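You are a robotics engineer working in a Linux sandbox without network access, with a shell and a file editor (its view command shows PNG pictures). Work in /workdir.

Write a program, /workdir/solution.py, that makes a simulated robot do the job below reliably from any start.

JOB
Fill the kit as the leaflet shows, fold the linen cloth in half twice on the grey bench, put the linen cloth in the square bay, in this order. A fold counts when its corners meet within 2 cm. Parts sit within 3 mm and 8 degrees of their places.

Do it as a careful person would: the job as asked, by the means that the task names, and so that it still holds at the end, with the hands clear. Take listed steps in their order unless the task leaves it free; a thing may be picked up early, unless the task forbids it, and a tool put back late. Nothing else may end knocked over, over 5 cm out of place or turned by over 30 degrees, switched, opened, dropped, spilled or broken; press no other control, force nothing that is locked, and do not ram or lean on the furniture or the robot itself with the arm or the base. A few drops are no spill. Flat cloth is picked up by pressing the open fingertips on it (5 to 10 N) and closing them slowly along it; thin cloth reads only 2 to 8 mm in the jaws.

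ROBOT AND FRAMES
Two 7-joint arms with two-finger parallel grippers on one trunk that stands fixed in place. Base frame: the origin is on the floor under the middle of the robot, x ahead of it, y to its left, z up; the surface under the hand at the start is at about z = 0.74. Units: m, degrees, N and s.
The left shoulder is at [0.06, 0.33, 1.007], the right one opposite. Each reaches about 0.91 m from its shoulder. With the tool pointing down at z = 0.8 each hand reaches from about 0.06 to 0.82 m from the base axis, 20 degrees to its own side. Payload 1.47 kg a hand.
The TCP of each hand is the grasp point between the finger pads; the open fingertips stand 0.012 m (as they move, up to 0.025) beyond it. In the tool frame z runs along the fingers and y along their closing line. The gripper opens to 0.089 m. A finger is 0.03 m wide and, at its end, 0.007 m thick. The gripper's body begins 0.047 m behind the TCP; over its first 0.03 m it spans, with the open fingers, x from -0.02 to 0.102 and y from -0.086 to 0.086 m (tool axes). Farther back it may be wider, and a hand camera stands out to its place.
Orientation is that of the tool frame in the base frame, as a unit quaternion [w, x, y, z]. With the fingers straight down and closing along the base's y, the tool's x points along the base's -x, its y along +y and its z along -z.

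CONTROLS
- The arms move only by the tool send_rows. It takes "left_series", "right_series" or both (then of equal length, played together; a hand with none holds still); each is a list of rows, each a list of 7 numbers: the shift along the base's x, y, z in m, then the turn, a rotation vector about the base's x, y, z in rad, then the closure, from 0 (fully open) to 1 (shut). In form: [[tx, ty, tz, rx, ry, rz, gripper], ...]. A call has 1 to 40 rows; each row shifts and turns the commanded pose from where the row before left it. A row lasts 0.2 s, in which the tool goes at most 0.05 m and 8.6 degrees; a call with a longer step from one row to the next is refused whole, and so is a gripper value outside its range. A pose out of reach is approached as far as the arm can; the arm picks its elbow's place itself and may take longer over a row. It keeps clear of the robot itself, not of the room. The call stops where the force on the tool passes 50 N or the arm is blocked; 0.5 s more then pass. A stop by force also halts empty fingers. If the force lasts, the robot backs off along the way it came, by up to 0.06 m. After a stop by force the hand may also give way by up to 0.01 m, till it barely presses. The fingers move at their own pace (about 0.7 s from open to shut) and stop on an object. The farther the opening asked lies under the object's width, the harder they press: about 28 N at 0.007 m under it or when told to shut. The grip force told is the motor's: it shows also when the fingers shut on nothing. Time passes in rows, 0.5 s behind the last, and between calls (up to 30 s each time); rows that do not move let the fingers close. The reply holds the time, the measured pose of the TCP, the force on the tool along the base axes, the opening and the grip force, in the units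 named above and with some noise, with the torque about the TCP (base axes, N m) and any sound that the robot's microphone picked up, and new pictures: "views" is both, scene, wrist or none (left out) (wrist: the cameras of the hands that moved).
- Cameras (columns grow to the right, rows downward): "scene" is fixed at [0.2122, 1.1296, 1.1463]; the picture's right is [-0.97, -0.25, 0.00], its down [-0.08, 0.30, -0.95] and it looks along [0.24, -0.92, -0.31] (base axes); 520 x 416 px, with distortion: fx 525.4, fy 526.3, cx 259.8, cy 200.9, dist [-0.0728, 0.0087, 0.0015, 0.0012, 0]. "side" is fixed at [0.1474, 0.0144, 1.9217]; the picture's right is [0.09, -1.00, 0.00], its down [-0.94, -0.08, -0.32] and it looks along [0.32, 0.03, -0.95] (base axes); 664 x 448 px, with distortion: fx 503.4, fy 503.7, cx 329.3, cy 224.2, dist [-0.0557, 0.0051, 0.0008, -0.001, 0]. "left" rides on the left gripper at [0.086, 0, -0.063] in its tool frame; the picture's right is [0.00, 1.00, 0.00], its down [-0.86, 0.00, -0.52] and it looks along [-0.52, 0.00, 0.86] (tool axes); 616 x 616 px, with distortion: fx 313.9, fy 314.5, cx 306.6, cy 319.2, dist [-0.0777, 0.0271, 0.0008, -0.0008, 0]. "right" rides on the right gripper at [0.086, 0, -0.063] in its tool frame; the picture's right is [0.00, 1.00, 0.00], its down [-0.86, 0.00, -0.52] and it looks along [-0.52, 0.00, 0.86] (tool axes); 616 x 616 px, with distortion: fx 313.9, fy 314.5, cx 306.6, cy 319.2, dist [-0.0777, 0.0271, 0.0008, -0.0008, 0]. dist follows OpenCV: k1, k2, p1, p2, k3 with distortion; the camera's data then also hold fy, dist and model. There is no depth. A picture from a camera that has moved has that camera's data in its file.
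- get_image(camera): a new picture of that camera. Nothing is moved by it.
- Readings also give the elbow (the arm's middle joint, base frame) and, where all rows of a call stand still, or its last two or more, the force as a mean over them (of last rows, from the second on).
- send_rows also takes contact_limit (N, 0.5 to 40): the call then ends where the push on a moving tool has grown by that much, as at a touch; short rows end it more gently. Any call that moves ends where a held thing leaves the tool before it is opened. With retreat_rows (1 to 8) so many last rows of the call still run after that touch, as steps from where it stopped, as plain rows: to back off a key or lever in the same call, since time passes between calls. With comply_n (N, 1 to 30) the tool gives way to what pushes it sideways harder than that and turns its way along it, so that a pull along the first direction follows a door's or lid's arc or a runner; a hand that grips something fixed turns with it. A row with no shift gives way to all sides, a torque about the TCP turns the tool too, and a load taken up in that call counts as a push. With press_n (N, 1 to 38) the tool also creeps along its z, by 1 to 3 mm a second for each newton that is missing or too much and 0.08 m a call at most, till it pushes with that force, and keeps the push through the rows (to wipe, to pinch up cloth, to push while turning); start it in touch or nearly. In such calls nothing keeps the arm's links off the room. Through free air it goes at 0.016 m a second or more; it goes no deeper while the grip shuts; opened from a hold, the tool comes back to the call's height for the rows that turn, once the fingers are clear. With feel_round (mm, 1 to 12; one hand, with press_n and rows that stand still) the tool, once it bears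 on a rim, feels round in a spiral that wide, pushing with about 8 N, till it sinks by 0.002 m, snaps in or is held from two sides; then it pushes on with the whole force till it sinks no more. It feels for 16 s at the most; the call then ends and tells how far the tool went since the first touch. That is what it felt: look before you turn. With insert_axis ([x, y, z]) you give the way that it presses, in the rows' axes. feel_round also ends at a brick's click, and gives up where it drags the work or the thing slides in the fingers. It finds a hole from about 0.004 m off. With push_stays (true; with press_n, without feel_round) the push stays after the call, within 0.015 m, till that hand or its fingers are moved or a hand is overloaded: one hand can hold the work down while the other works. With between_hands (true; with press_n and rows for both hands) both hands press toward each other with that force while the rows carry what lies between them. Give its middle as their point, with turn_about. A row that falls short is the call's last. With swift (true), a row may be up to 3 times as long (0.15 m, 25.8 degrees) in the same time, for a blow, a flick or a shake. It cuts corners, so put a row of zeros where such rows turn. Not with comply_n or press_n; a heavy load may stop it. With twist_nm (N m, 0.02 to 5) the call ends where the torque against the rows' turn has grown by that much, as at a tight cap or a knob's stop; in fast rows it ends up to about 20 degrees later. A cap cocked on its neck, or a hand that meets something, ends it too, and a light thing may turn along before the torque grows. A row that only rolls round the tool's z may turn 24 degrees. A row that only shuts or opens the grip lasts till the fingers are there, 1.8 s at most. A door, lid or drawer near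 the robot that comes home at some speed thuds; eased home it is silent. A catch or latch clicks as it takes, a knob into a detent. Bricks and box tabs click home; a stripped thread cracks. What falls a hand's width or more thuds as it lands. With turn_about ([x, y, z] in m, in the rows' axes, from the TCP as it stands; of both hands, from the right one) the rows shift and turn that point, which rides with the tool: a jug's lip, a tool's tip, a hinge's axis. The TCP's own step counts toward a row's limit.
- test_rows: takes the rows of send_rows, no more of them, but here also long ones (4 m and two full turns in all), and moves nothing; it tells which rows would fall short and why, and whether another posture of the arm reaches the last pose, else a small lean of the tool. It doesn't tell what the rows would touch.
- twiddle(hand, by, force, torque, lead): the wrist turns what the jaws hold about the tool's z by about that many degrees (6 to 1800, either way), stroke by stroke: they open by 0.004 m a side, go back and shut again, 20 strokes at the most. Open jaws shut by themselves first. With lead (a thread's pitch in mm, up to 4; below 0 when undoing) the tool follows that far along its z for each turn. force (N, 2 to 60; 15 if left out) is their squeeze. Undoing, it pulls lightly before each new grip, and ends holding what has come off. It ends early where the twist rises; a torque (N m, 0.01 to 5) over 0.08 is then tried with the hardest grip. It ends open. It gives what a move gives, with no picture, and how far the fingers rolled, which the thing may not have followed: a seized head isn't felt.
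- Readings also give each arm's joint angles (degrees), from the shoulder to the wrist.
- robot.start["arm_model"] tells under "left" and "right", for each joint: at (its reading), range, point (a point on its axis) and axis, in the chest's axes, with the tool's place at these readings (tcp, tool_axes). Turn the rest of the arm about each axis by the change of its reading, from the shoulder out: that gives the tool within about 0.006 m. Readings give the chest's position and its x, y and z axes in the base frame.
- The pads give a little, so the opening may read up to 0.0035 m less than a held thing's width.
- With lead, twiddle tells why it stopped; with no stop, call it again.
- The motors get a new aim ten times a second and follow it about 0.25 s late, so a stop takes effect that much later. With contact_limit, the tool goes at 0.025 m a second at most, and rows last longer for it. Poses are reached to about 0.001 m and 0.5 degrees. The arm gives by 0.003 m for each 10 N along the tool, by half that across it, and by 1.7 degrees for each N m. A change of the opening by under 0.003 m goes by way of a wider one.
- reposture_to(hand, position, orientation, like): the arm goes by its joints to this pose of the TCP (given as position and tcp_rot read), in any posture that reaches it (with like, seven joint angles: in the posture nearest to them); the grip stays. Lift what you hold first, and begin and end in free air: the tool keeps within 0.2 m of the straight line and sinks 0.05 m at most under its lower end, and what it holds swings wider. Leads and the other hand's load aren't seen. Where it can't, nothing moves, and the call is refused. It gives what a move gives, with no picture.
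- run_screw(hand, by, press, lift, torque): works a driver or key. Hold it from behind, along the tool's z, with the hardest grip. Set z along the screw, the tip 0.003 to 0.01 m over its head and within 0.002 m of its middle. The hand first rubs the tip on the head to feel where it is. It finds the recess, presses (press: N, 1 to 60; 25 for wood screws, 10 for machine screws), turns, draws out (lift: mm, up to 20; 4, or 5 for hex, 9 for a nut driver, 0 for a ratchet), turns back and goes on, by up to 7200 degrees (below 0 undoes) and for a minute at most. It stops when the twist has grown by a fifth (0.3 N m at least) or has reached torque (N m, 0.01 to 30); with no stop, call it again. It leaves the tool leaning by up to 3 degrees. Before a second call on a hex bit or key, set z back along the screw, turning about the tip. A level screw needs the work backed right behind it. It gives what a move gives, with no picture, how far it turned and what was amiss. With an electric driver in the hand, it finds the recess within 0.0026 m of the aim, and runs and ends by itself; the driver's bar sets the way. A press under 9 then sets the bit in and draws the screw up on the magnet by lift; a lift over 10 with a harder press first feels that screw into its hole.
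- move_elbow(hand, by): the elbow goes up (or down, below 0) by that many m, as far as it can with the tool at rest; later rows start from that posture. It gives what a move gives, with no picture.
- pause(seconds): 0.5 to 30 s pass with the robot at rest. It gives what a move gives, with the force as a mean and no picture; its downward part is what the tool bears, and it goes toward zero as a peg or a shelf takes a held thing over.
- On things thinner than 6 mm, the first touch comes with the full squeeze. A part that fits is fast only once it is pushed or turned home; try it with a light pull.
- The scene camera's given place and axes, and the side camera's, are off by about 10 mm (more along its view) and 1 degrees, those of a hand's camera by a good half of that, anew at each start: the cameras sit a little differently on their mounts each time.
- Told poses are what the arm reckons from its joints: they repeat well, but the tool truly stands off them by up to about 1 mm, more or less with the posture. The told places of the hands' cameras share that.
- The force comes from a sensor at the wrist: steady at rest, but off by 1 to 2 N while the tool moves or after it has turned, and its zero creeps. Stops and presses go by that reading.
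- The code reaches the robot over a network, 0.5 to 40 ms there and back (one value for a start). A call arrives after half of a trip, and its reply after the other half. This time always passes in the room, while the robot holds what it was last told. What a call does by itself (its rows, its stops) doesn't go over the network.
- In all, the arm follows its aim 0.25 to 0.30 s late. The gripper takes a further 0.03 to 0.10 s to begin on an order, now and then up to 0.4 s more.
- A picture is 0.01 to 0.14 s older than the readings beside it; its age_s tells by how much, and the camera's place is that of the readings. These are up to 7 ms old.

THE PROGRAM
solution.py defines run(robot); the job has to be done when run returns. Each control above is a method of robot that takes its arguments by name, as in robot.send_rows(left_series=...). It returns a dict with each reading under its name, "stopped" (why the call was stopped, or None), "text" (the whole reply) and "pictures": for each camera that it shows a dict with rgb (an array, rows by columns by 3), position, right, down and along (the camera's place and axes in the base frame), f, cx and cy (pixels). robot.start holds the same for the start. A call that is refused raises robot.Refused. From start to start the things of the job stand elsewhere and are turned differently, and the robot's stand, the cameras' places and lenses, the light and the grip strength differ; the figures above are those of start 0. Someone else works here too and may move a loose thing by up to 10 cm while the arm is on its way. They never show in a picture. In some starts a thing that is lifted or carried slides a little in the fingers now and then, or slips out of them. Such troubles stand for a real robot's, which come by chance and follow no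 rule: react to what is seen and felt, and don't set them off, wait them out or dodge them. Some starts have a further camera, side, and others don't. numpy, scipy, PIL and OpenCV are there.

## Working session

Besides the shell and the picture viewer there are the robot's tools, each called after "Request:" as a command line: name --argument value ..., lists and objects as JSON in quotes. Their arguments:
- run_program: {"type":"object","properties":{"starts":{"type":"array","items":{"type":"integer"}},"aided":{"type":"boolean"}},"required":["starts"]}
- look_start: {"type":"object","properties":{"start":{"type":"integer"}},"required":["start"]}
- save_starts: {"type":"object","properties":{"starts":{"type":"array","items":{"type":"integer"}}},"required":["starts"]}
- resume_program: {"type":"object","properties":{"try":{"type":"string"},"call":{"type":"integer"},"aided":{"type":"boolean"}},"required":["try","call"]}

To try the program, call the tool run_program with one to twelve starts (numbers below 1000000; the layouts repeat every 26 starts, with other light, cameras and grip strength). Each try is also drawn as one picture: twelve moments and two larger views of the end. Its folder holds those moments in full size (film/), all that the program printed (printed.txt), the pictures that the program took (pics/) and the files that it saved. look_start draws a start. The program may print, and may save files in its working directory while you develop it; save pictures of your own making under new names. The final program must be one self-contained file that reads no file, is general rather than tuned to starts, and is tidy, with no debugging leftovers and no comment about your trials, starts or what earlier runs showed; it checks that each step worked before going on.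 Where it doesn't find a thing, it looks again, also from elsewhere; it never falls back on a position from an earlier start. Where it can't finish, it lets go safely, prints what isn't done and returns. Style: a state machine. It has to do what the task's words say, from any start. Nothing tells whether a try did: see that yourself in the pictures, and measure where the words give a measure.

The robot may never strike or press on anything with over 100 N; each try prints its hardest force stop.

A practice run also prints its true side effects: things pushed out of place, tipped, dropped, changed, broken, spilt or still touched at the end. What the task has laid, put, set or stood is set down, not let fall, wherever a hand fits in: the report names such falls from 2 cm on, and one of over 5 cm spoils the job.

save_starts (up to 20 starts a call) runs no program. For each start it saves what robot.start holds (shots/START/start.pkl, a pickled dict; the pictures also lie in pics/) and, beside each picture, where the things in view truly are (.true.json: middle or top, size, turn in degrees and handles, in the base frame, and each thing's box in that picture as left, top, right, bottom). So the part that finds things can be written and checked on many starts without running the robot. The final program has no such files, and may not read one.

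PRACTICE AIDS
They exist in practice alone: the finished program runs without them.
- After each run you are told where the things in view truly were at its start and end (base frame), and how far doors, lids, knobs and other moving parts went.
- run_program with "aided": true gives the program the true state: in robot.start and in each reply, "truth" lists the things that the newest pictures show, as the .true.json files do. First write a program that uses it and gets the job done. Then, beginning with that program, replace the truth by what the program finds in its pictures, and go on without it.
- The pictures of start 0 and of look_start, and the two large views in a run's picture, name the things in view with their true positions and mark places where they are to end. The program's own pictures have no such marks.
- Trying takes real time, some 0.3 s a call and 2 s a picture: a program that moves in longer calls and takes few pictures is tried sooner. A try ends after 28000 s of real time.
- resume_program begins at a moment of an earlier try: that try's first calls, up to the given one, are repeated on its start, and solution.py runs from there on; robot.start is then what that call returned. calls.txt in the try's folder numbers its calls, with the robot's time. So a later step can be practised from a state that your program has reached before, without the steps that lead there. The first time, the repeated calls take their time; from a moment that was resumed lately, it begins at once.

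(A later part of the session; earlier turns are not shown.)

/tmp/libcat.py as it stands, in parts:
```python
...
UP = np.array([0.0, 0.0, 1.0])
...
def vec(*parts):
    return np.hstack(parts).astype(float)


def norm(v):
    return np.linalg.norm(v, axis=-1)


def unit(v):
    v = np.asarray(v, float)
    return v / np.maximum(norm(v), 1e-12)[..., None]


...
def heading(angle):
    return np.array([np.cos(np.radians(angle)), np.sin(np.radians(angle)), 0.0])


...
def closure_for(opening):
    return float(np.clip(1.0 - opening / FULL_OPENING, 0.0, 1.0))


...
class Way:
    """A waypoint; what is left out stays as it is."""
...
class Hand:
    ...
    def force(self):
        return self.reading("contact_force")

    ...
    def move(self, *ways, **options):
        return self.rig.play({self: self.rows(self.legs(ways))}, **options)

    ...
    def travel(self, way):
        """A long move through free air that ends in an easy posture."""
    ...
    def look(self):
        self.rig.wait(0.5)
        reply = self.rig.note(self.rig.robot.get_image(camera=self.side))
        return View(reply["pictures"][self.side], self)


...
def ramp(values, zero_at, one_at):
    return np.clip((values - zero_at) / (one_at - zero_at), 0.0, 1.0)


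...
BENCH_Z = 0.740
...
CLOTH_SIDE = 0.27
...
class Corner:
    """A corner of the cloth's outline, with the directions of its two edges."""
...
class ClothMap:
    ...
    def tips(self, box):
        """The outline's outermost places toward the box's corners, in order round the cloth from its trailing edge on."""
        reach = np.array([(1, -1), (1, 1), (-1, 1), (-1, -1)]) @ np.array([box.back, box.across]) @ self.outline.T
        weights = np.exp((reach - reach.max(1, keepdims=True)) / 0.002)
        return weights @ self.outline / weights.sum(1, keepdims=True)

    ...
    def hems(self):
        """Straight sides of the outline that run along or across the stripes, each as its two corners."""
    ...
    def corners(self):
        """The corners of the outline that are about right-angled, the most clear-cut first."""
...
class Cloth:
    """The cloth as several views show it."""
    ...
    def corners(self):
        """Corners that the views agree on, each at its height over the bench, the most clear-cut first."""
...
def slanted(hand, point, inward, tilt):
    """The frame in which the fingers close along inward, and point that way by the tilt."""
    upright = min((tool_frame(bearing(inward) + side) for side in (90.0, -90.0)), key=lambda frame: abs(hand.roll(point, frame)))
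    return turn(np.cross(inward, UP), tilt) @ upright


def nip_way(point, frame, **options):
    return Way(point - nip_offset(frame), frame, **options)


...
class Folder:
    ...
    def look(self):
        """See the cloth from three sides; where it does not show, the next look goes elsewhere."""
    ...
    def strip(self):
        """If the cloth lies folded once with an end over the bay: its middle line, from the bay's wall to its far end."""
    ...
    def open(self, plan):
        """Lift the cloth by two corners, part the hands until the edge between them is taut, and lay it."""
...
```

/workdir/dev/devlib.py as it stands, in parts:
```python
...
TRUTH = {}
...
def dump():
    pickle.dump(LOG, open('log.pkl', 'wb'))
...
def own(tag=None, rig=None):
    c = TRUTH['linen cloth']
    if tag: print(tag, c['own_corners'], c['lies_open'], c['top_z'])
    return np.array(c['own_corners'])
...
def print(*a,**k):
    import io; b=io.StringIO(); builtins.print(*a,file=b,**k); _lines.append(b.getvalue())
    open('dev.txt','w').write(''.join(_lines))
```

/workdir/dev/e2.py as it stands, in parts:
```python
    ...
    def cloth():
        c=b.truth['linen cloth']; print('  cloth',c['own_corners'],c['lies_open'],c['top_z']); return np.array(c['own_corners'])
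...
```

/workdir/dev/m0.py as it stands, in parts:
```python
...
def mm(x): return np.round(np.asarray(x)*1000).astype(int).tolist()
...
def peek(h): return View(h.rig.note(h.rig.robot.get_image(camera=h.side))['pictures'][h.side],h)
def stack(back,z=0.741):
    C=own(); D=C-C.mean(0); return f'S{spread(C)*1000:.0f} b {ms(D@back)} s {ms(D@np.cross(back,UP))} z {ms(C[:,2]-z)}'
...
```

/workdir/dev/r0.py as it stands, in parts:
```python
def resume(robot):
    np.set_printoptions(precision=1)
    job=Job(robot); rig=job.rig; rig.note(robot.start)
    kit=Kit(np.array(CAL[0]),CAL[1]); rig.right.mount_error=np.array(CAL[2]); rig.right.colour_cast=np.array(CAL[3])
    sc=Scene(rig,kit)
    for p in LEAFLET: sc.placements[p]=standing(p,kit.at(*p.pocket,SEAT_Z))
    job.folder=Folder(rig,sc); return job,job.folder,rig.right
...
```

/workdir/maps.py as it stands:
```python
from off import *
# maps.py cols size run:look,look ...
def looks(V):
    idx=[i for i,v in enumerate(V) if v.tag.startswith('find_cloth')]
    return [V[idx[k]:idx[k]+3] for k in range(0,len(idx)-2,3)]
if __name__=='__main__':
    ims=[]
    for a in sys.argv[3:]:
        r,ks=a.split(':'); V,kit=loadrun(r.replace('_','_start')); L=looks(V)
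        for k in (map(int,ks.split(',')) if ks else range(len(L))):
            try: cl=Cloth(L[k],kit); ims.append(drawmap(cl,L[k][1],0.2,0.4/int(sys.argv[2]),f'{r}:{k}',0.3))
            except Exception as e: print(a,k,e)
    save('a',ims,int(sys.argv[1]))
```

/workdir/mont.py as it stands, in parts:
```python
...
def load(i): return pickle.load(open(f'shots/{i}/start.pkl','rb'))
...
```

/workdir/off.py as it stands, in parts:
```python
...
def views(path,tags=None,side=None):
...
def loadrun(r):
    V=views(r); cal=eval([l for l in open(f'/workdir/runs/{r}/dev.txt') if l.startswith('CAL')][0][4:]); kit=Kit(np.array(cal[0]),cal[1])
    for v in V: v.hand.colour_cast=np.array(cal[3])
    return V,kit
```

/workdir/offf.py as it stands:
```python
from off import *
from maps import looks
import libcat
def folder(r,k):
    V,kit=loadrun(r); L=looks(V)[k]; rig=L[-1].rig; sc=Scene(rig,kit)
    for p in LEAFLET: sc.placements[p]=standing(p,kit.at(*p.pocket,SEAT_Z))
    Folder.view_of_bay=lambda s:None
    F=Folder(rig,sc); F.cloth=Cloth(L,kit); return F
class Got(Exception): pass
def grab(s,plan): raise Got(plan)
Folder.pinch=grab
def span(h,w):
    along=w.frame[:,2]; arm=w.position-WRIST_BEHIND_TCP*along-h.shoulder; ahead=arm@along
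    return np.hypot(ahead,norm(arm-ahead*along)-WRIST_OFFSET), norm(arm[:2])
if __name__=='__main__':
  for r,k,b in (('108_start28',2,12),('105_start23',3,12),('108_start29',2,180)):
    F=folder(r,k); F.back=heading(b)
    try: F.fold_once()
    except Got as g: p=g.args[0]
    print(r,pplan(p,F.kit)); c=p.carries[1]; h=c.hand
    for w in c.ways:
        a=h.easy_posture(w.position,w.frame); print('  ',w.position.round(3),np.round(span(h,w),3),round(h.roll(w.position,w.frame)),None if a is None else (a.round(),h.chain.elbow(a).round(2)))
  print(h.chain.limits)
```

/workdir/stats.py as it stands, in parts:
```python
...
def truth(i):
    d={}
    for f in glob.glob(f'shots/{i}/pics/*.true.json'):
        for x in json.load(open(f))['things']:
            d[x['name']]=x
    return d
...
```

View /workdir/v/a.png

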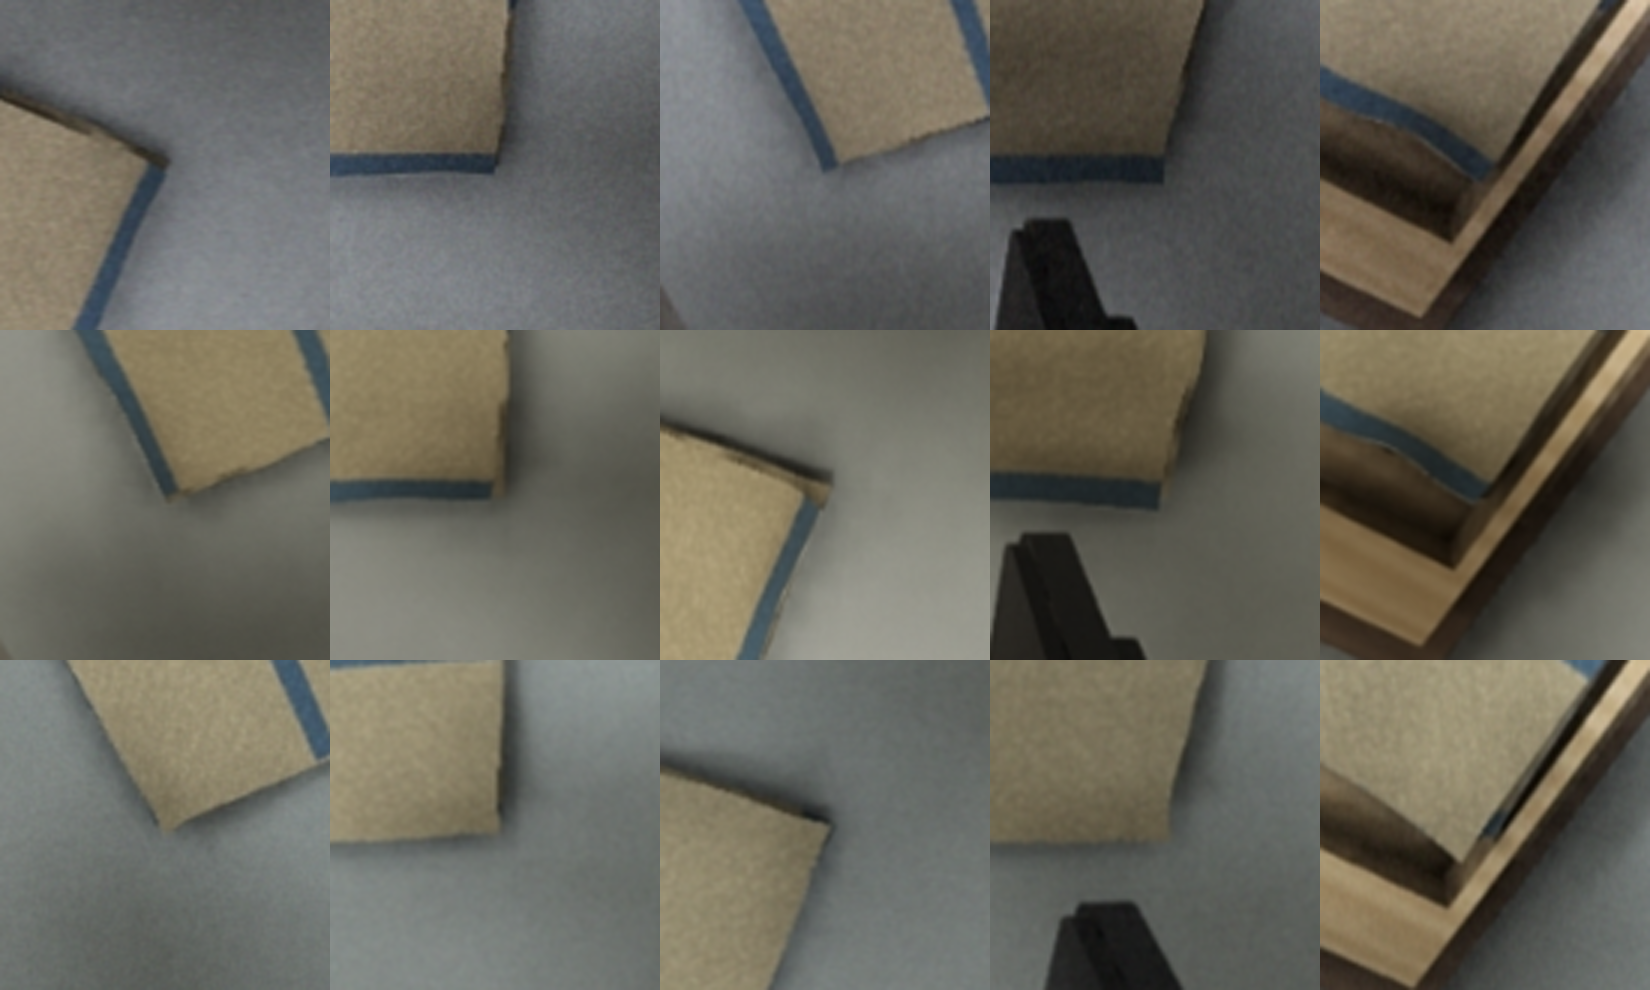

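```bash
cd /workdir && cat > /tmp/q.py <<'E'
from offf import *
import glob,re
for r in sorted(glob.glob('runs/108_start*')+glob.glob('runs/111_start*')):
    L=open(r+'/dev.txt').read().split('\n'); V,kit=loadrun(r[5:]); LL=looks(V)
    k=-1; last=[]
    for l in L:
        if re.match(r'  a\d',l):
            k+=1
            if 'skew' in l and any('span' in x for x in last) and k<len(LL):
                C=np.array(LL[k][-1].truth['linen cloth']['own_corners']); t=[x for x in last if 'try' in x and 'none' not in x][-1]
                ids=[int(x) for x in re.findall(r'c(\d):',t)]
                s=''
                for i,o in (ids,ids[::-1]):
                    n=[j for j in ((i+1)%4,(i-1)%4) if j!=o][0]
                    s+=f' | c{i} z{(C[i,2]-.741)*1000:3.0f} len{norm((C[i]-C[n])[:2])*1000:4.0f}'
                print(r[5:].ljust(12),k,t.strip()[4:].ljust(12),[x for x in last if re.match(r'   c\d',x)][0].strip().ljust(26),[x for x in last if 'span' in x][0].strip(),s)
            last=[]
        else: last.append(l)
E
./py /tmp/q.py
```

```text
108_start26  1 c3:19 c0:23  c2.7 b180 jaw 2.0 1.5      span 212 jaw 2.0 1.5  | c3 z 13 len 261 | c0 z  0 len 258
108_start28  1 c3:20 c0:25  c1.6 b12 jaw 2.0 2.3       span 235 jaw 2.0 1.6  | c3 z  2 len 271 | c0 z  0 len 266
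108_start29  1 c3:19 c0:26  c1.1 b-180 jaw 1.9 2.4     span 235 jaw 1.9 2.4  | c3 z 14 len 260 | c0 z  0 len 261
108_start31  2 c2:26 c1:13  c0.0 b180 jaw 2.0 9.6      span 235 jaw 2.0 9.6  | c2 z 12 len 256 | c1 z 11 len 269
108_start37  2 c2:25 c1:23  c1.5 b180 jaw 2.0 4.0      span 235 jaw 2.0 2.0  | c2 z 14 len 243 | c1 z 11 len 256
108_start42  1 c3:21 c0:24  c3.0 b180 jaw 2.0 2.0      span 235 jaw 2.0 2.0  | c3 z 12 len 259 | c0 z  0 len 267
108_start43  1 c3:22 c0:25  c1.5 b180 jaw 2.0 2.0      span 212 jaw 2.0 2.0  | c3 z 14 len 264 | c0 z  5 len 244
108_start47  1 c3:22 c0:20  c1.2 b-180 jaw 2.1 7.3     span 192 jaw 2.1 2.1  | c3 z 13 len 264 | c0 z 11 len 265
108_start48  2 c1:40 c0:26  c7.0 b-156 jaw 2.8 2.4     span 235 jaw 2.0 2.0  | c1 z  8 len 261 | c0 z  9 len 249
108_start50  1 c3:21 c0:17  c3.2 b180 jaw 1.9 1.5      span 217 jaw 1.5 1.5  | c3 z 14 len 261 | c0 z  0 len 257
111_start27  1 c3:21 c0:20  c1.4 b180 jaw 1.6 7.6      span 216 jaw 1.6 2.0  | c3 z 27 len 258 | c0 z  4 len 267
111_start27  7 c1:23 c2:22  c0.7 b180 jaw 2.0 2.0      span 235 jaw 1.6 2.0  | c1 z  8 len 267 | c2 z 13 len 262
111_start28  1 c3:20 c0:25  c2.3 b12 jaw 2.0 1.6       span 221 jaw 2.0 1.6  | c3 z  3 len 271 | c0 z  8 len 266
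111_start28  10 c1:24 c2:25  c2.5 b12 jaw 4.0 2.0       span 235 jaw 2.3 2.0  | c1 z  0 len 191 | c2 z  0 len 261
111_start30  1 c3:20 c0:25  c1.4 b-180 jaw 2.0 2.0     span 235 jaw 2.0 2.0  | c3 z 13 len 262 | c0 z  8 len 255
111_start30  11 c3:26 c0:33  c1.4 b-180 jaw 2.0 2.4     span 225 jaw 2.0 2.4  | c3 z 18 len 262 | c0 z 10 len 259
111_start31  1 c3:20 c0:25  c1.1 b180 jaw 2.0 4.3      span 212 jaw 1.7 2.3  | c3 z 14 len 263 | c0 z  0 len 245
111_start31  7 c2:45 c3:39  c1.1 b180 jaw 2.6 2.0      span 235 jaw 2.3 2.0  | c2 z  0 len 229 | c3 z  3 len 268
111_start32  3 c2:24 c1:25  c2.3 b180 jaw 5.3 1.9      span 235 jaw 1.9 1.9  | c2 z  1 len 231 | c1 z  0 len 190
111_start35  6 c0:21 c3:25  c4.2 b-168 jaw 2.3 2.3     span 235 jaw 2.3 2.3  | c0 z 17 len 194 | c3 z  7 len 264
111_start37  1 c3:21 c0:25  c2.1 b180 jaw 2.0 2.0      span 235 jaw 2.0 2.0  | c3 z 14 len 258 | c0 z  4 len 268
111_start37  8 c1:25 c0:26  c1.5 b180 jaw 3.2 2.4      span 226 jaw 2.0 2.4  | c1 z  5 len 274 | c0 z 11 len 253
111_start38  3 c0:26 c3:28  c1.1 b180 jaw 2.3 8.9      span 235 jaw 1.7 4.0  | c0 z 14 len 256 | c3 z  0 len 230
111_start38  12 c1:25 c2:39  c0.3 b180 jaw 1.7 3.3      span 215 jaw 1.7 2.3  | c1 z 24 len 259 | c2 z  1 len 258
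111_start42  1 c3:21 c0:24  c3.0 b180 jaw 2.0 6.3      span 235 jaw 2.0 2.0  | c3 z 12 len 255 | c0 z  0 len 261
111_start42  6 c2:21 c3:43  c6.3 b-168 jaw 2.6 4.0     span 235 jaw 2.0 2.3  | c2 z  5 len 275 | c3 z  0 len 194
111_start48  4 c3:25 c2:23  c5.8 b-156 jaw 2.0 2.4     span 235 jaw 2.0 2.0  | c3 z 13 len 253 | c2 z  7 len 269
111_start48  10 c0:29 c3:21  c6.5 b-156 jaw 2.4 2.0     span 235 jaw 2.4 2.0  | c0 z 11 len 262 | c3 z 12 len 250
111_start49  1 c3:22 c0:25  c2.3 b12 jaw 3.5 2.4       span 226 jaw 2.4 2.0  | c3 z  2 len 269 | c0 z  9 len 263
111_start49  11 c2:18 c3:21  c2.4 b12 jaw 6.8 2.0       span 205 jaw 2.4 2.0  | c2 z  8 len 253 | c3 z  5 len 256
111_start50  1 c3:21 c0:18  c3.2 b-180 jaw 2.2 1.5     span 221 jaw 1.9 1.5  | c3 z 13 len 253 | c0 z  5 len 268
111_start50  7 c1:23 c0:24  c2.0 b-180 jaw 4.8 1.5     span 230 jaw 1.5 1.9  | c1 z  1 len 272 | c0 z  8 len 270
111_start50  12 c0:18 c3:25  c4.2 b-180 jaw 8.1 1.5     span 235 jaw 8.5 1.5  | c0 z 12 len 263 | c3 z  0 len 271
```

```bash
cd /workdir && for s in 32 35 38 48; do echo == $s; grep -v CAL runs/111_start$s/dev.txt | head -24 | cut -c1-110; done; for s in 35 38 48 31; do echo == 108 $s; grep -v CAL runs/108_start$s/dev.txt | head -7 | cut -c1-110; done; cat maps.py; grep -h END runs/111*/dev.txt | tr '\n' ';'
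```

```text
== 32
  a0.28 188x152 f0.71
48 open_cloth
   try c3:23 c1:38 
   c2.7 b180 jaw 1.9 7.6
   span 210 jaw 1.9 3.0
  a0.33 133x267 f0.67
133 open_cloth
   try c0:25 c1:51 none
   try c3:30 c0:25 
   c3.4 b180 jaw 1.9 1.9
   span 205 jaw 1.9 1.9
  a0.72 253x256 f0.81
210 open_cloth
   try c2:24 c1:25 
   c2.3 b180 jaw 5.3 1.9
   span 235 jaw 1.9 1.9
  a0.99 278x275 f0.95 0321 skew 13 true 5 z 0,12,14,0
290 square_cloth
  a0.97 272x276 f0.95 0321 skew -5 true -10 z 0,12,14,0
328 fold_once
   c0.3 b180 jaw 1.9 1.9
  a0.45 151x252 f0.86 STRIP 01 al -12 bk -1 23 al 8 bk -31 z 0,0,46,32
399 fold_twice
FOLD_TWICE: the hand cannot get at the cloth's end
== 35
  a0.21 208x138 f0.54
39 open_cloth
   try c2:24 c0:26 
   c3.4 b-168 jaw 6.4 1.6
   span 235 jaw 2.0 1.6
  a0.37 208x228 f0.57
125 open_cloth
   try c2:28 c3:22 
   c3.4 b-168 jaw 3.2 3.2
   span 195 jaw 2.3 2.9
  a0.43 169x351 f0.53 STRIP 03 al -178 bk 154 12 al -163 bk -120 z 0,28,2,13
227 open_cloth
227 drape_cloth
   c2.1 b180 jaw 3.6
  a0.34 368x130 f0.52
286 open_cloth
286 drape_cloth
   c2.1 b180 jaw 2.3
  a0.48 378x174 f0.53
346 open_cloth
   try c1:24 c2:29 
   c4.6 b-168 jaw 1.6 1.6
   span 225 jaw 1.6 1.6
  a0.86 271x269 f0.87
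== 38
  a0.26 181x150 f0.69
37 open_cloth
   try c3:20 c0:24 
   c1.1 b180 jaw 2.3 1.7
   span 198 jaw 2.0 1.7
  a0.51 242x225 f0.69
115 open_cloth
   try c2:25 c3:10 
   c1.1 b180 jaw 2.0 2.3
   span 210 jaw 2.0 2.3
  a0.87 275x246 f0.93
192 open_cloth
   try c0:26 c3:28 
   c1.1 b180 jaw 2.3 8.9
   span 235 jaw 1.7 4.0
  a0.87 262x269 f0.90 2103 skew 1 true -8 z 14,0,13,0
272 fold_once
   c0.0 b180 jaw 2.0 3.3
  a0.42 142x234 f0.91 STRIP 23 al 16 bk 19 01 al 4 bk 5 z 34,38,23,15
344 fold_twice
   bite 2.0 at -39,-170 dir -90 len 236
  a0.24 136x144 f0.89 PACKET S29 b -5,-5,-4,13 s 8,4,4,-15 z 21,18,18,15
387 open_cloth
   try c1:105 c3:155 
== 48
  a0.28 203x152 f0.66
38 open_cloth
   try c3:22 c0:24 none
   try c2:51 c0:24 
   c5.7 b-168 jaw 2.0 2.4
   span 235 jaw 2.0 2.4
  a0.45 211x251 f0.62
136 open_cloth
   try c1:19 c0:25 none
   try c1:16 c0:38 none
  a0.44 203x255 f0.63
161 open_cloth
161 drape_cloth
   c0.2 b180 jaw 1.6
  a0.87 281x273 f0.82
216 open_cloth
   try c1:22 c2:23 none
   try c3:25 c2:23 
   c5.8 b-156 jaw 2.0 2.4
   span 235 jaw 2.0 2.0
  a1.01 277x276 f0.96 1032 skew 3 true 4 z 11,0,7,13
318 fold_once
   c1.4 b180 jaw 2.8 2.0
  a0.44 141x243 f0.94 STRIP 12 al 4 bk 0 03 al -13 bk -6 z 54,4,0,42
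== 108 35
  a0.21 208x138 f0.53
39 open_cloth
   try c2:24 c0:26 
   c3.4 b-168 jaw 8.8 2.3
   span 235 jaw 8.5 2.0
  a0.38 238x225 f0.51
129 open_cloth
== 108 38
  a0.26 181x151 f0.70
38 open_cloth
   try c3:21 c0:23 
   c1.2 b-180 jaw 2.0 2.0
   span 198 jaw 2.0 1.7
  a0.73 260x220 f0.93
112 open_cloth
== 108 48
  a0.28 209x152 f0.64
38 open_cloth
   try c3:23 c0:24 none
   try c2:52 c0:24 
   c5.8 b-168 jaw 2.0 2.4
   span 235 jaw 2.0 2.0
  a0.41 200x246 f0.61
== 108 31
  a0.26 206x152 f0.61
39 open_cloth
   try c3:20 c0:26 
   c1.1 b180 jaw 2.0 7.6
   span 227 jaw 1.7 6.9
  a0.86 269x273 f0.85
119 open_cloth
from off import *
# maps.py cols size run:look,look ...
def looks(V):
    idx=[i for i,v in enumerate(V) if v.tag.startswith('find_cloth')]
    return [V[idx[k]:idx[k]+3] for k in range(0,len(idx)-2,3)]
if __name__=='__main__':
    ims=[]
    for a in sys.argv[3:]:
        r,ks=a.split(':'); V,kit=loadrun(r.replace('_','_start')); L=looks(V)
        for k in (map(int,ks.split(',')) if ks else range(len(L))):
            try: cl=Cloth(L[k],kit); ims.append(drawmap(cl,L[k][1],0.2,0.4/int(sys.argv[2]),f'{r}:{k}',0.3))
            except Exception as e: print(a,k,e)
    save('a',ims,int(sys.argv[1]))
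END 986 elbow-wall 155;END 915 elbow-wall 152;END 887 elbow-wall 220;END 942 elbow-wall 115;END 730 elbow-wall 249;END 995 elbow-wall 238;END 957 elbow-wall 221;END 909 elbow-wall 163;END 819 elbow-wall 275;END 884 elbow-wall 323;END 920 elbow-wall 151;END 922 elbow-wall 201;
```

```bash
cd /workdir && ./py maps.py 4 420 111_32:0,1,2 111_35:0 111_38:0,1,2 111_48:0 && cat > /tmp/c.py <<'E'
from offf import *
import glob
for r in ('111_start32','111_start35','111_start48'):
    F=folder(r,0); C=np.array(F.cloth.views[-1].truth['linen cloth']['own_corners']); print(r,F.kit.middle)
    for c in F.cloth.corners[:6]: print('  ',f'c{norm(C-c.tip).argmin()}:{norm(C-c.tip).min()*1000:.0f}',round(c.score,2),c.blue.round(2),c.striped,c.tip.round(3))
E
./py /tmp/c.py
```

```text
111_start32 [0.5122 0.0283]
   c3:3 0.86 [1. 0.] True [ 0.47  -0.299  0.74 ]
   c0:4 0.55 [0.59 0.  ] False [ 0.579 -0.364  0.74 ]
   c3:70 0.37 [0.67 0.  ] True [ 0.456 -0.232  0.748]
   c0:32 0.21 [0.41 0.  ] False [ 0.593 -0.339  0.74 ]
   c1:57 0.14 [0.93 0.  ] True [ 0.635 -0.273  0.74 ]
   c0:59 0.12 [0.23 0.  ] False [ 0.552 -0.329  0.776]
111_start35 [0.5621 0.0271]
   c2:2 0.93 [0. 0.] False [ 0.562 -0.295  0.74 ]
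   c0:3 0.78 [0.98 0.01] True [ 0.608 -0.504  0.74 ]
   c2:80 0.71 [0. 0.] False [ 0.627 -0.34   0.74 ]
   c3:53 0.41 [0.12 0.  ] False [ 0.455 -0.377  0.756]
   c2:59 0.35 [0.12 0.  ] False [ 0.504 -0.298  0.75 ]
   c3:3 0.29 [1. 0.] True [ 0.478 -0.424  0.74 ]
111_start48 [ 0.5127 -0.0719]
   c0:2 0.96 [1. 0.] True [ 0.618 -0.466  0.74 ]
   c3:2 0.83 [1. 0.] True [ 0.418 -0.46   0.74 ]
   c2:64 0.65 [0. 0.] False [ 0.504 -0.315  0.741]
   c1:44 0.41 [0.06 0.  ] False [ 0.547 -0.356  0.748]
   c2:52 0.23 [0.05 0.  ] False [ 0.411 -0.384  0.74 ]
   c1:38 0.18 [0.1 0. ] False [ 0.523 -0.382  0.74 ]
```

View /workdir/v/a.png

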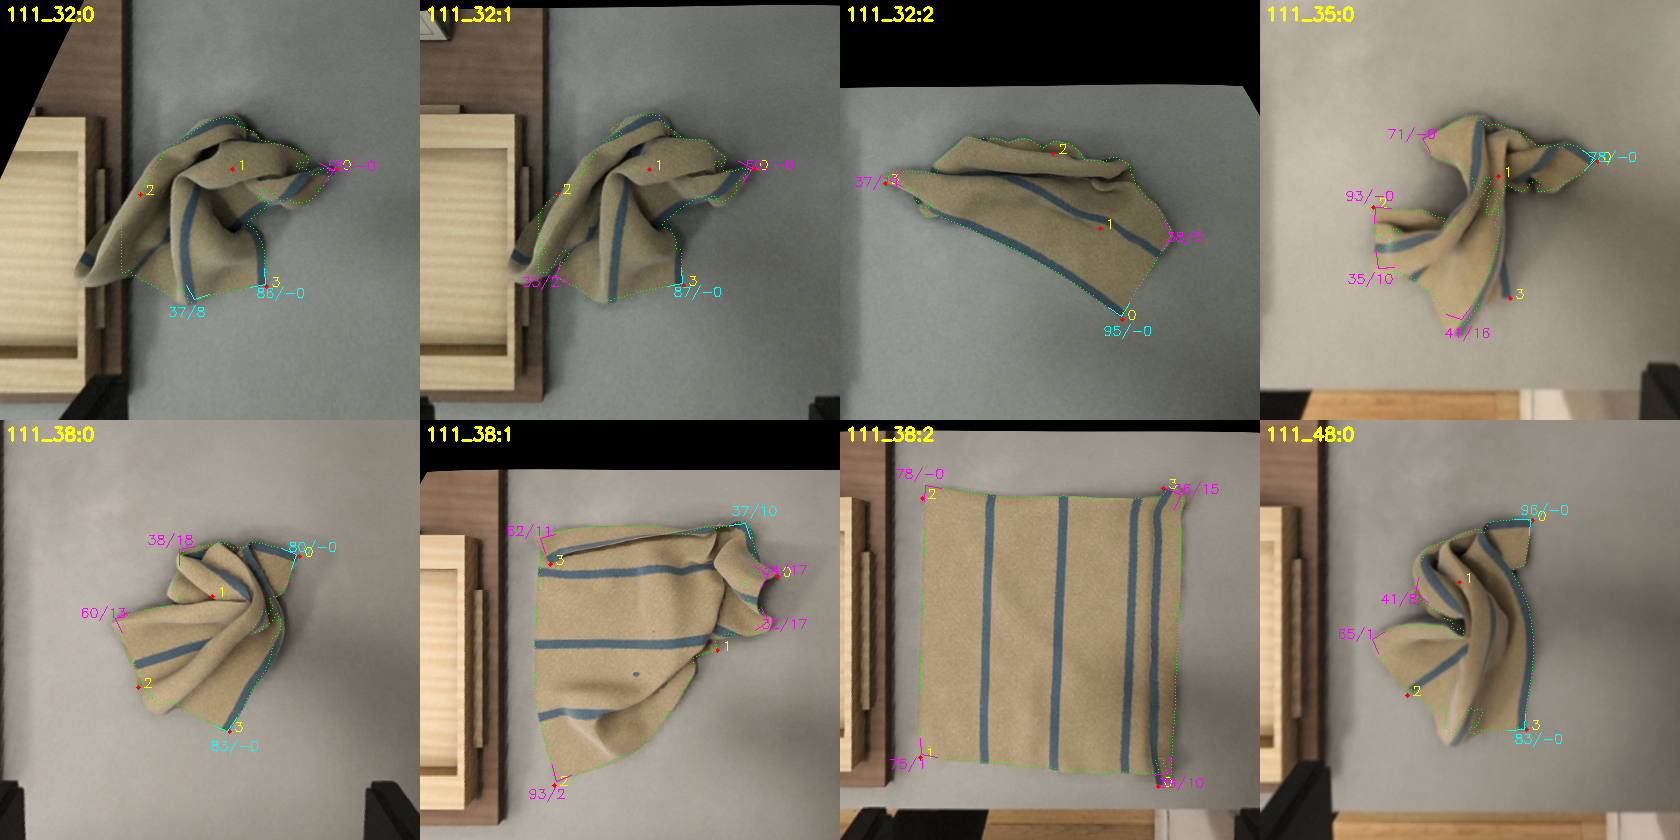

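```bash
cd /workdir && grep -n -e "4[34][0-9]\.[0-9] s" runs/111_start48/calls.txt | head -14; cat > /tmp/c2.py <<'E'
from offf import *
import glob,pickle
out=[]
for r in sorted(glob.glob('runs/10[2-8]_start*')+glob.glob('runs/111_start*')):
    try: V,kit=loadrun(r[5:]); LL=looks(V)
    except Exception as e: continue
    for k,L in enumerate(LL):
        if 'linen cloth' not in L[-1].truth: continue
        try: cl=Cloth(L,kit)
        except Exception: continue
        if cl.map.area>0.93*CLOTH_SIDE**2: continue
        C=np.array(L[-1].truth['linen cloth']['own_corners'])
        out.append(dict(r=r[5:],k=k,C=C,area=cl.map.area/CLOTH_SIDE**2,corners=[(c.tip,c.edges,c.blue,c.score) for c in cl.corners[:8]],hems=[[(c.tip,c.edges,c.blue,c.score) for c in p] for p in cl.map.hems()]))
pickle.dump(out,open('/tmp/looks.pkl','wb')); print(len(out))
E
(./py /tmp/c2.py > /tmp/c2.out 2>&1 &) ; cat > /tmp/d.py <<'E'
from offf import *
V,kit=loadrun('111_start48')
for L in looks(V)[1:3]: print(np.array(L[-1].truth['linen cloth']['own_corners']))
E
./py /tmp/d.py
cat > dev/r19.py <<'E'
def show(tag,R):
    peek(R); print(f'  {tag} F{R.force[2]:.0f}',stack(heading(-90)),'top',mm(TRUTH['linen cloth']['top_z']-0.741))
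@guarded
def run(robot):
    job,F,R=resume(robot); F.back=heading(-90); F.last_seen=vec(own().mean(0)[:2]+0.067,BENCH_Z); F.look(); show('start',R)
    box=F.box; tips=F.cloth.map.tips(box); c=min(tips[:2],key=lambda t:t[0]); d=unit(c-box.middle)
    fr=slanted(R,c,d,0.0)
    for h,end,press in ARG:
        R.travel(nip_way(c-0.05*d+0.1*UP,fr)); R.move(Way(closure=closure_for(0.004)))
        R.move(nip_way(c-0.05*d+h*UP,fr,step=0.012),nip_way(c+end*d+h*UP,fr,step=0.004),Way(rows=2)); show('swept',R)
        if press: R.move(Way(rows=8),press_n=press,**DOWN); show('pressed',R)
        R.move(Way(R.position+0.05*UP,step=0.01),Way(rows=3)); show('up',R)
E
./rs 111_start48 dev/r19.py "ARG=[(0.008,-0.004,0),(0.006,0.0,6)]"
```

```text
168:168 431.6 s send_rows
169:169 436.0 s send_rows
170:170 436.9 s send_rows
171:171 438.6 s reposture_to
172:172 439.7 s pause
173:173 439.7 s get_image
174:174 441.9 s reposture_to
175:175 442.9 s pause
176:176 442.9 s get_image
177:177 445.2 s reposture_to
178:178 446.2 s pause
179:179 446.2 s get_image
180:180 448.0 s send_rows
[[ 0.668 -0.546  0.751]
 [ 0.474 -0.407  0.748]
 [ 0.559 -0.264  0.768]
 [ 0.519 -0.445  0.756]]
[[ 0.599 -0.555  0.743]
 [ 0.437 -0.364  0.748]
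 [ 0.557 -0.26   0.768]
 [ 0.473 -0.419  0.751]]
```

Request:
resume_program --try "111_start48" --call 173 --aided true

```text
start 48: the program ran to its end; ended at 471 s after 25 calls; force stops 0; side effects: none; picture: runs/112_start48/film.png
truly, at the start (base frame, m): green gel jar middle [0.453, 0.238, 0.766], turned -126.0 degrees; blue gel jar middle [0.39, 0.237, 0.766], turned -49.0 degrees; pink gel jar middle [0.541, 0.388, 0.754], turned -39.0 degrees; purple gel jar middle [0.476, 0.293, 0.766], turned -90.0 degrees; beige gel jar middle [0.464, 0.349, 0.754], turned -52.0 degrees; ring mould middle [0.596, 0.295, 0.763], turned 129.0 degrees; mixing beaker middle [0.396, 0.378, 0.76], turned 101.0 degrees; gloss bottle middle [0.715, 0.283, 0.791], turned -176.0 degrees; yellow tint bottle middle [0.417, 0.153, 0.787], turned -138.0 degrees; red tint bottle middle [0.66, 0.291, 0.787], turned -157.0 degrees; small resin bottle middle [0.352, 0.327, 0.787], turned -110.0 degrees; linen cloth middle [0.533, -0.406, 0.756], its own corners [[0.617, -0.468, 0.741], [0.558, -0.398, 0.741], [0.45, -0.349, 0.741], [0.418, -0.462, 0.741]], 30% lying open; grey bench top [0.735, 0.055, 0.74], turned -90.0 degrees; square bay top [0.512, -0.156, 0.757], turned -90.0 degrees; class kit middle [0.512, -0.073, 0.762], turned -90.0 degrees; kit board middle [0.63, 0.025, 0.75], turned -90.0 degrees
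truly, at the end (base frame, m): green gel jar middle [0.453, 0.238, 0.766], turned -126.0 degrees; blue gel jar middle [0.39, 0.237, 0.766], turned -49.0 degrees; pink gel jar middle [0.541, 0.388, 0.754], turned -39.0 degrees; purple gel jar middle [0.476, 0.293, 0.766], turned -90.0 degrees; beige gel jar middle [0.464, 0.349, 0.754], turned -52.0 degrees; ring mould middle [0.596, 0.295, 0.763], turned 129.0 degrees; mixing beaker middle [0.396, 0.378, 0.76], turned 101.0 degrees; gloss bottle middle [0.715, 0.283, 0.791], turned -176.0 degrees; yellow tint bottle middle [0.417, 0.153, 0.787], turned -138.0 degrees; red tint bottle middle [0.66, 0.291, 0.787], turned -157.0 degrees; small resin bottle middle [0.352, 0.327, 0.787], turned -110.0 degrees; linen cloth middle [0.481, -0.428, 0.744], its own corners [[0.417, -0.494, 0.742], [0.421, -0.493, 0.742], [0.42, -0.496, 0.741], [0.419, -0.493, 0.756]], 26% lying open; grey bench top [0.735, 0.055, 0.74], turned -90.0 degrees; square bay top [0.512, -0.156, 0.757], turned -90.0 degrees; folded green t-shirt middle [0.499, 0.707, 0.771], turned -89.0 degrees; folded green t-shirt middle [0.508, 0.712, 0.75], turned -91.0 degrees
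```

```bash
cd /workdir && cat runs/112*/dev.txt; cat /tmp/c2.out
```

```text
  a0.26 137x143 f0.96 PACKET S23 b 0,0,3,-3 s 2,1,1,-3 z 3,3,0,22
  start F-0 S23 b 0,0,3,-3 s 2,1,1,-3 z 3,3,0,22 top 22
  swept F-0 S8 b -1,-1,2,-1 s 1,-2,-2,3 z 1,1,0,6 top 13
  up F-0 S17 b -1,-1,3,-2 s 2,-1,-1,0 z 1,1,0,16 top 16
  swept F-0 S6 b 0,-1,2,0 s 1,-2,-2,3 z 1,1,0,2 top 13
  pressed F6 S7 b 1,-2,2,-1 s 1,-2,-2,4 z 0,0,-1,1 top 13
  up F-0 S15 b 0,-1,2,-1 s 2,-2,-1,0 z 1,1,0,15 top 15
282
```

```bash
cd /workdir && cat > /tmp/c3.py <<'E'
from off import *
D=pickle.load(open('/tmp/looks.pkl','rb'))
for d in D:
    d['corners']=[Corner(*c) for c in d['corners']]; d['hems']=[[Corner(*c) for c in p] for p in d['hems']]
def good(d,pair):
    I=[norm((d['C']-c.tip)[:,:2]).argmin() for c in pair]; E=[norm((d['C']-c.tip)[:,:2]).min() for c in pair]
    return max(E)<0.02 and (I[0]-I[1])%2==1
def old(d):
    P=[(np.prod([c.score if c.striped else 0.55*c.score**3 for c in p]),p) for p in itertools.combinations(d['corners'][:6],2) if 0.09<norm(p[0].tip-p[1].tip)<0.285]
    return P+[(0.6*p[0].score*p[1].score,p) for p in d['hems']]
def new(d,e=0.6,lo=0.35,hi=0.7,pl=0.55,mix=0.6,n=8,hem=0.6):
    def st(c): return ramp(c.blue[0],lo,hi)*ramp(c.blue[1],0.6,0.4)
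    P=[]
    for p in itertools.combinations(d['corners'][:n],2):
        if not 0.09<norm(p[0].tip-p[1].tip)<0.285: continue
        s=[st(c)*c.score**e for c in p]; q=[pl*c.score**3*(1-st(c)) for c in p]
        P.append((s[0]*s[1]+mix*(s[0]*q[1]+s[1]*q[0])+q[0]*q[1],p))
    return P+[(hem*p[0].score*p[1].score,p) for p in d['hems']]
def ev(f,show=False,**k):
    R={True:[0,0,0],False:[0,0,0]}
    for d in D:
        if d['area']>0.38 and d['area']<0.5 and d['k']>1 and 0: continue
        P=sorted(f(d,**k),key=lambda x:-x[0]); first=d['k']==0
        R[first][1]+=1; R[first][2]+=any(good(d,p) for _,p in P)
        ok=bool(P) and good(d,P[0][1]); R[first][0]+=ok
        if show and first and not ok: print('   ',d['r'],[(round(m,2),good(d,p)) for m,p in P[:4]])
    return R[True],R[False]
print('old',ev(old,True))
print('new',ev(new,True))
for k in (dict(e=1),dict(e=0.4),dict(lo=0.2,hi=0.6),dict(lo=0.45,hi=0.8),dict(mix=1),dict(mix=0.3),dict(pl=0.8),dict(n=6),dict(hem=1.0),dict(hem=0.8)): print(k,ev(new,**k))
# reliability by merit
B=[(max(P,key=lambda x:x[0]),d) for d in D if d['k']>0 for P in [new(d)] if P]
for a,b in ((0,.03),(.03,.08),(.08,.15),(.15,.3),(.3,.5),(.5,1)):
    S=[good(d,p) for (m,p),d in B if a<=m<b]; print(a,b,sum(S),len(S))
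E
./py /tmp/c3.py
```

```text
    108_start35 [(np.float64(0.37), np.False_), (np.float64(0.19), np.False_), (np.float64(0.02), np.False_), (np.float64(0.02), np.False_)]
    111_start32 [(np.float64(0.12), np.False_), (np.float64(0.08), np.True_), (np.float64(0.05), np.False_), (np.float64(0.03), np.False_)]
    111_start35 [(np.float64(0.35), np.False_), (np.float64(0.23), np.True_), (np.float64(0.16), np.False_), (np.float64(0.13), np.True_)]
old ([np.int64(43), 46, 45], [np.int64(76), 236, 114])
new ([np.int64(46), 46, 46], [np.int64(75), 236, 114])
{'e': 1} ([np.int64(46), 46, 46], [np.int64(75), 236, 114])
{'e': 0.4} ([np.int64(46), 46, 46], [np.int64(73), 236, 114])
{'lo': 0.2, 'hi': 0.6} ([np.int64(46), 46, 46], [np.int64(75), 236, 114])
{'lo': 0.45, 'hi': 0.8} ([np.int64(46), 46, 46], [np.int64(75), 236, 114])
{'mix': 1} ([np.int64(46), 46, 46], [np.int64(74), 236, 114])
{'mix': 0.3} ([np.int64(46), 46, 46], [np.int64(76), 236, 114])
{'pl': 0.8} ([np.int64(46), 46, 46], [np.int64(75), 236, 114])
{'n': 6} ([np.int64(45), 46, 45], [np.int64(75), 236, 114])
{'hem': 1.0} ([np.int64(46), 46, 46], [np.int64(77), 236, 114])
{'hem': 0.8} ([np.int64(46), 46, 46], [np.int64(76), 236, 114])
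0 0.03 1 7
0.03 0.08 1 14
0.08 0.15 2 22
0.15 0.3 8 31
0.3 0.5 23 64
0.5 1 40 97
```

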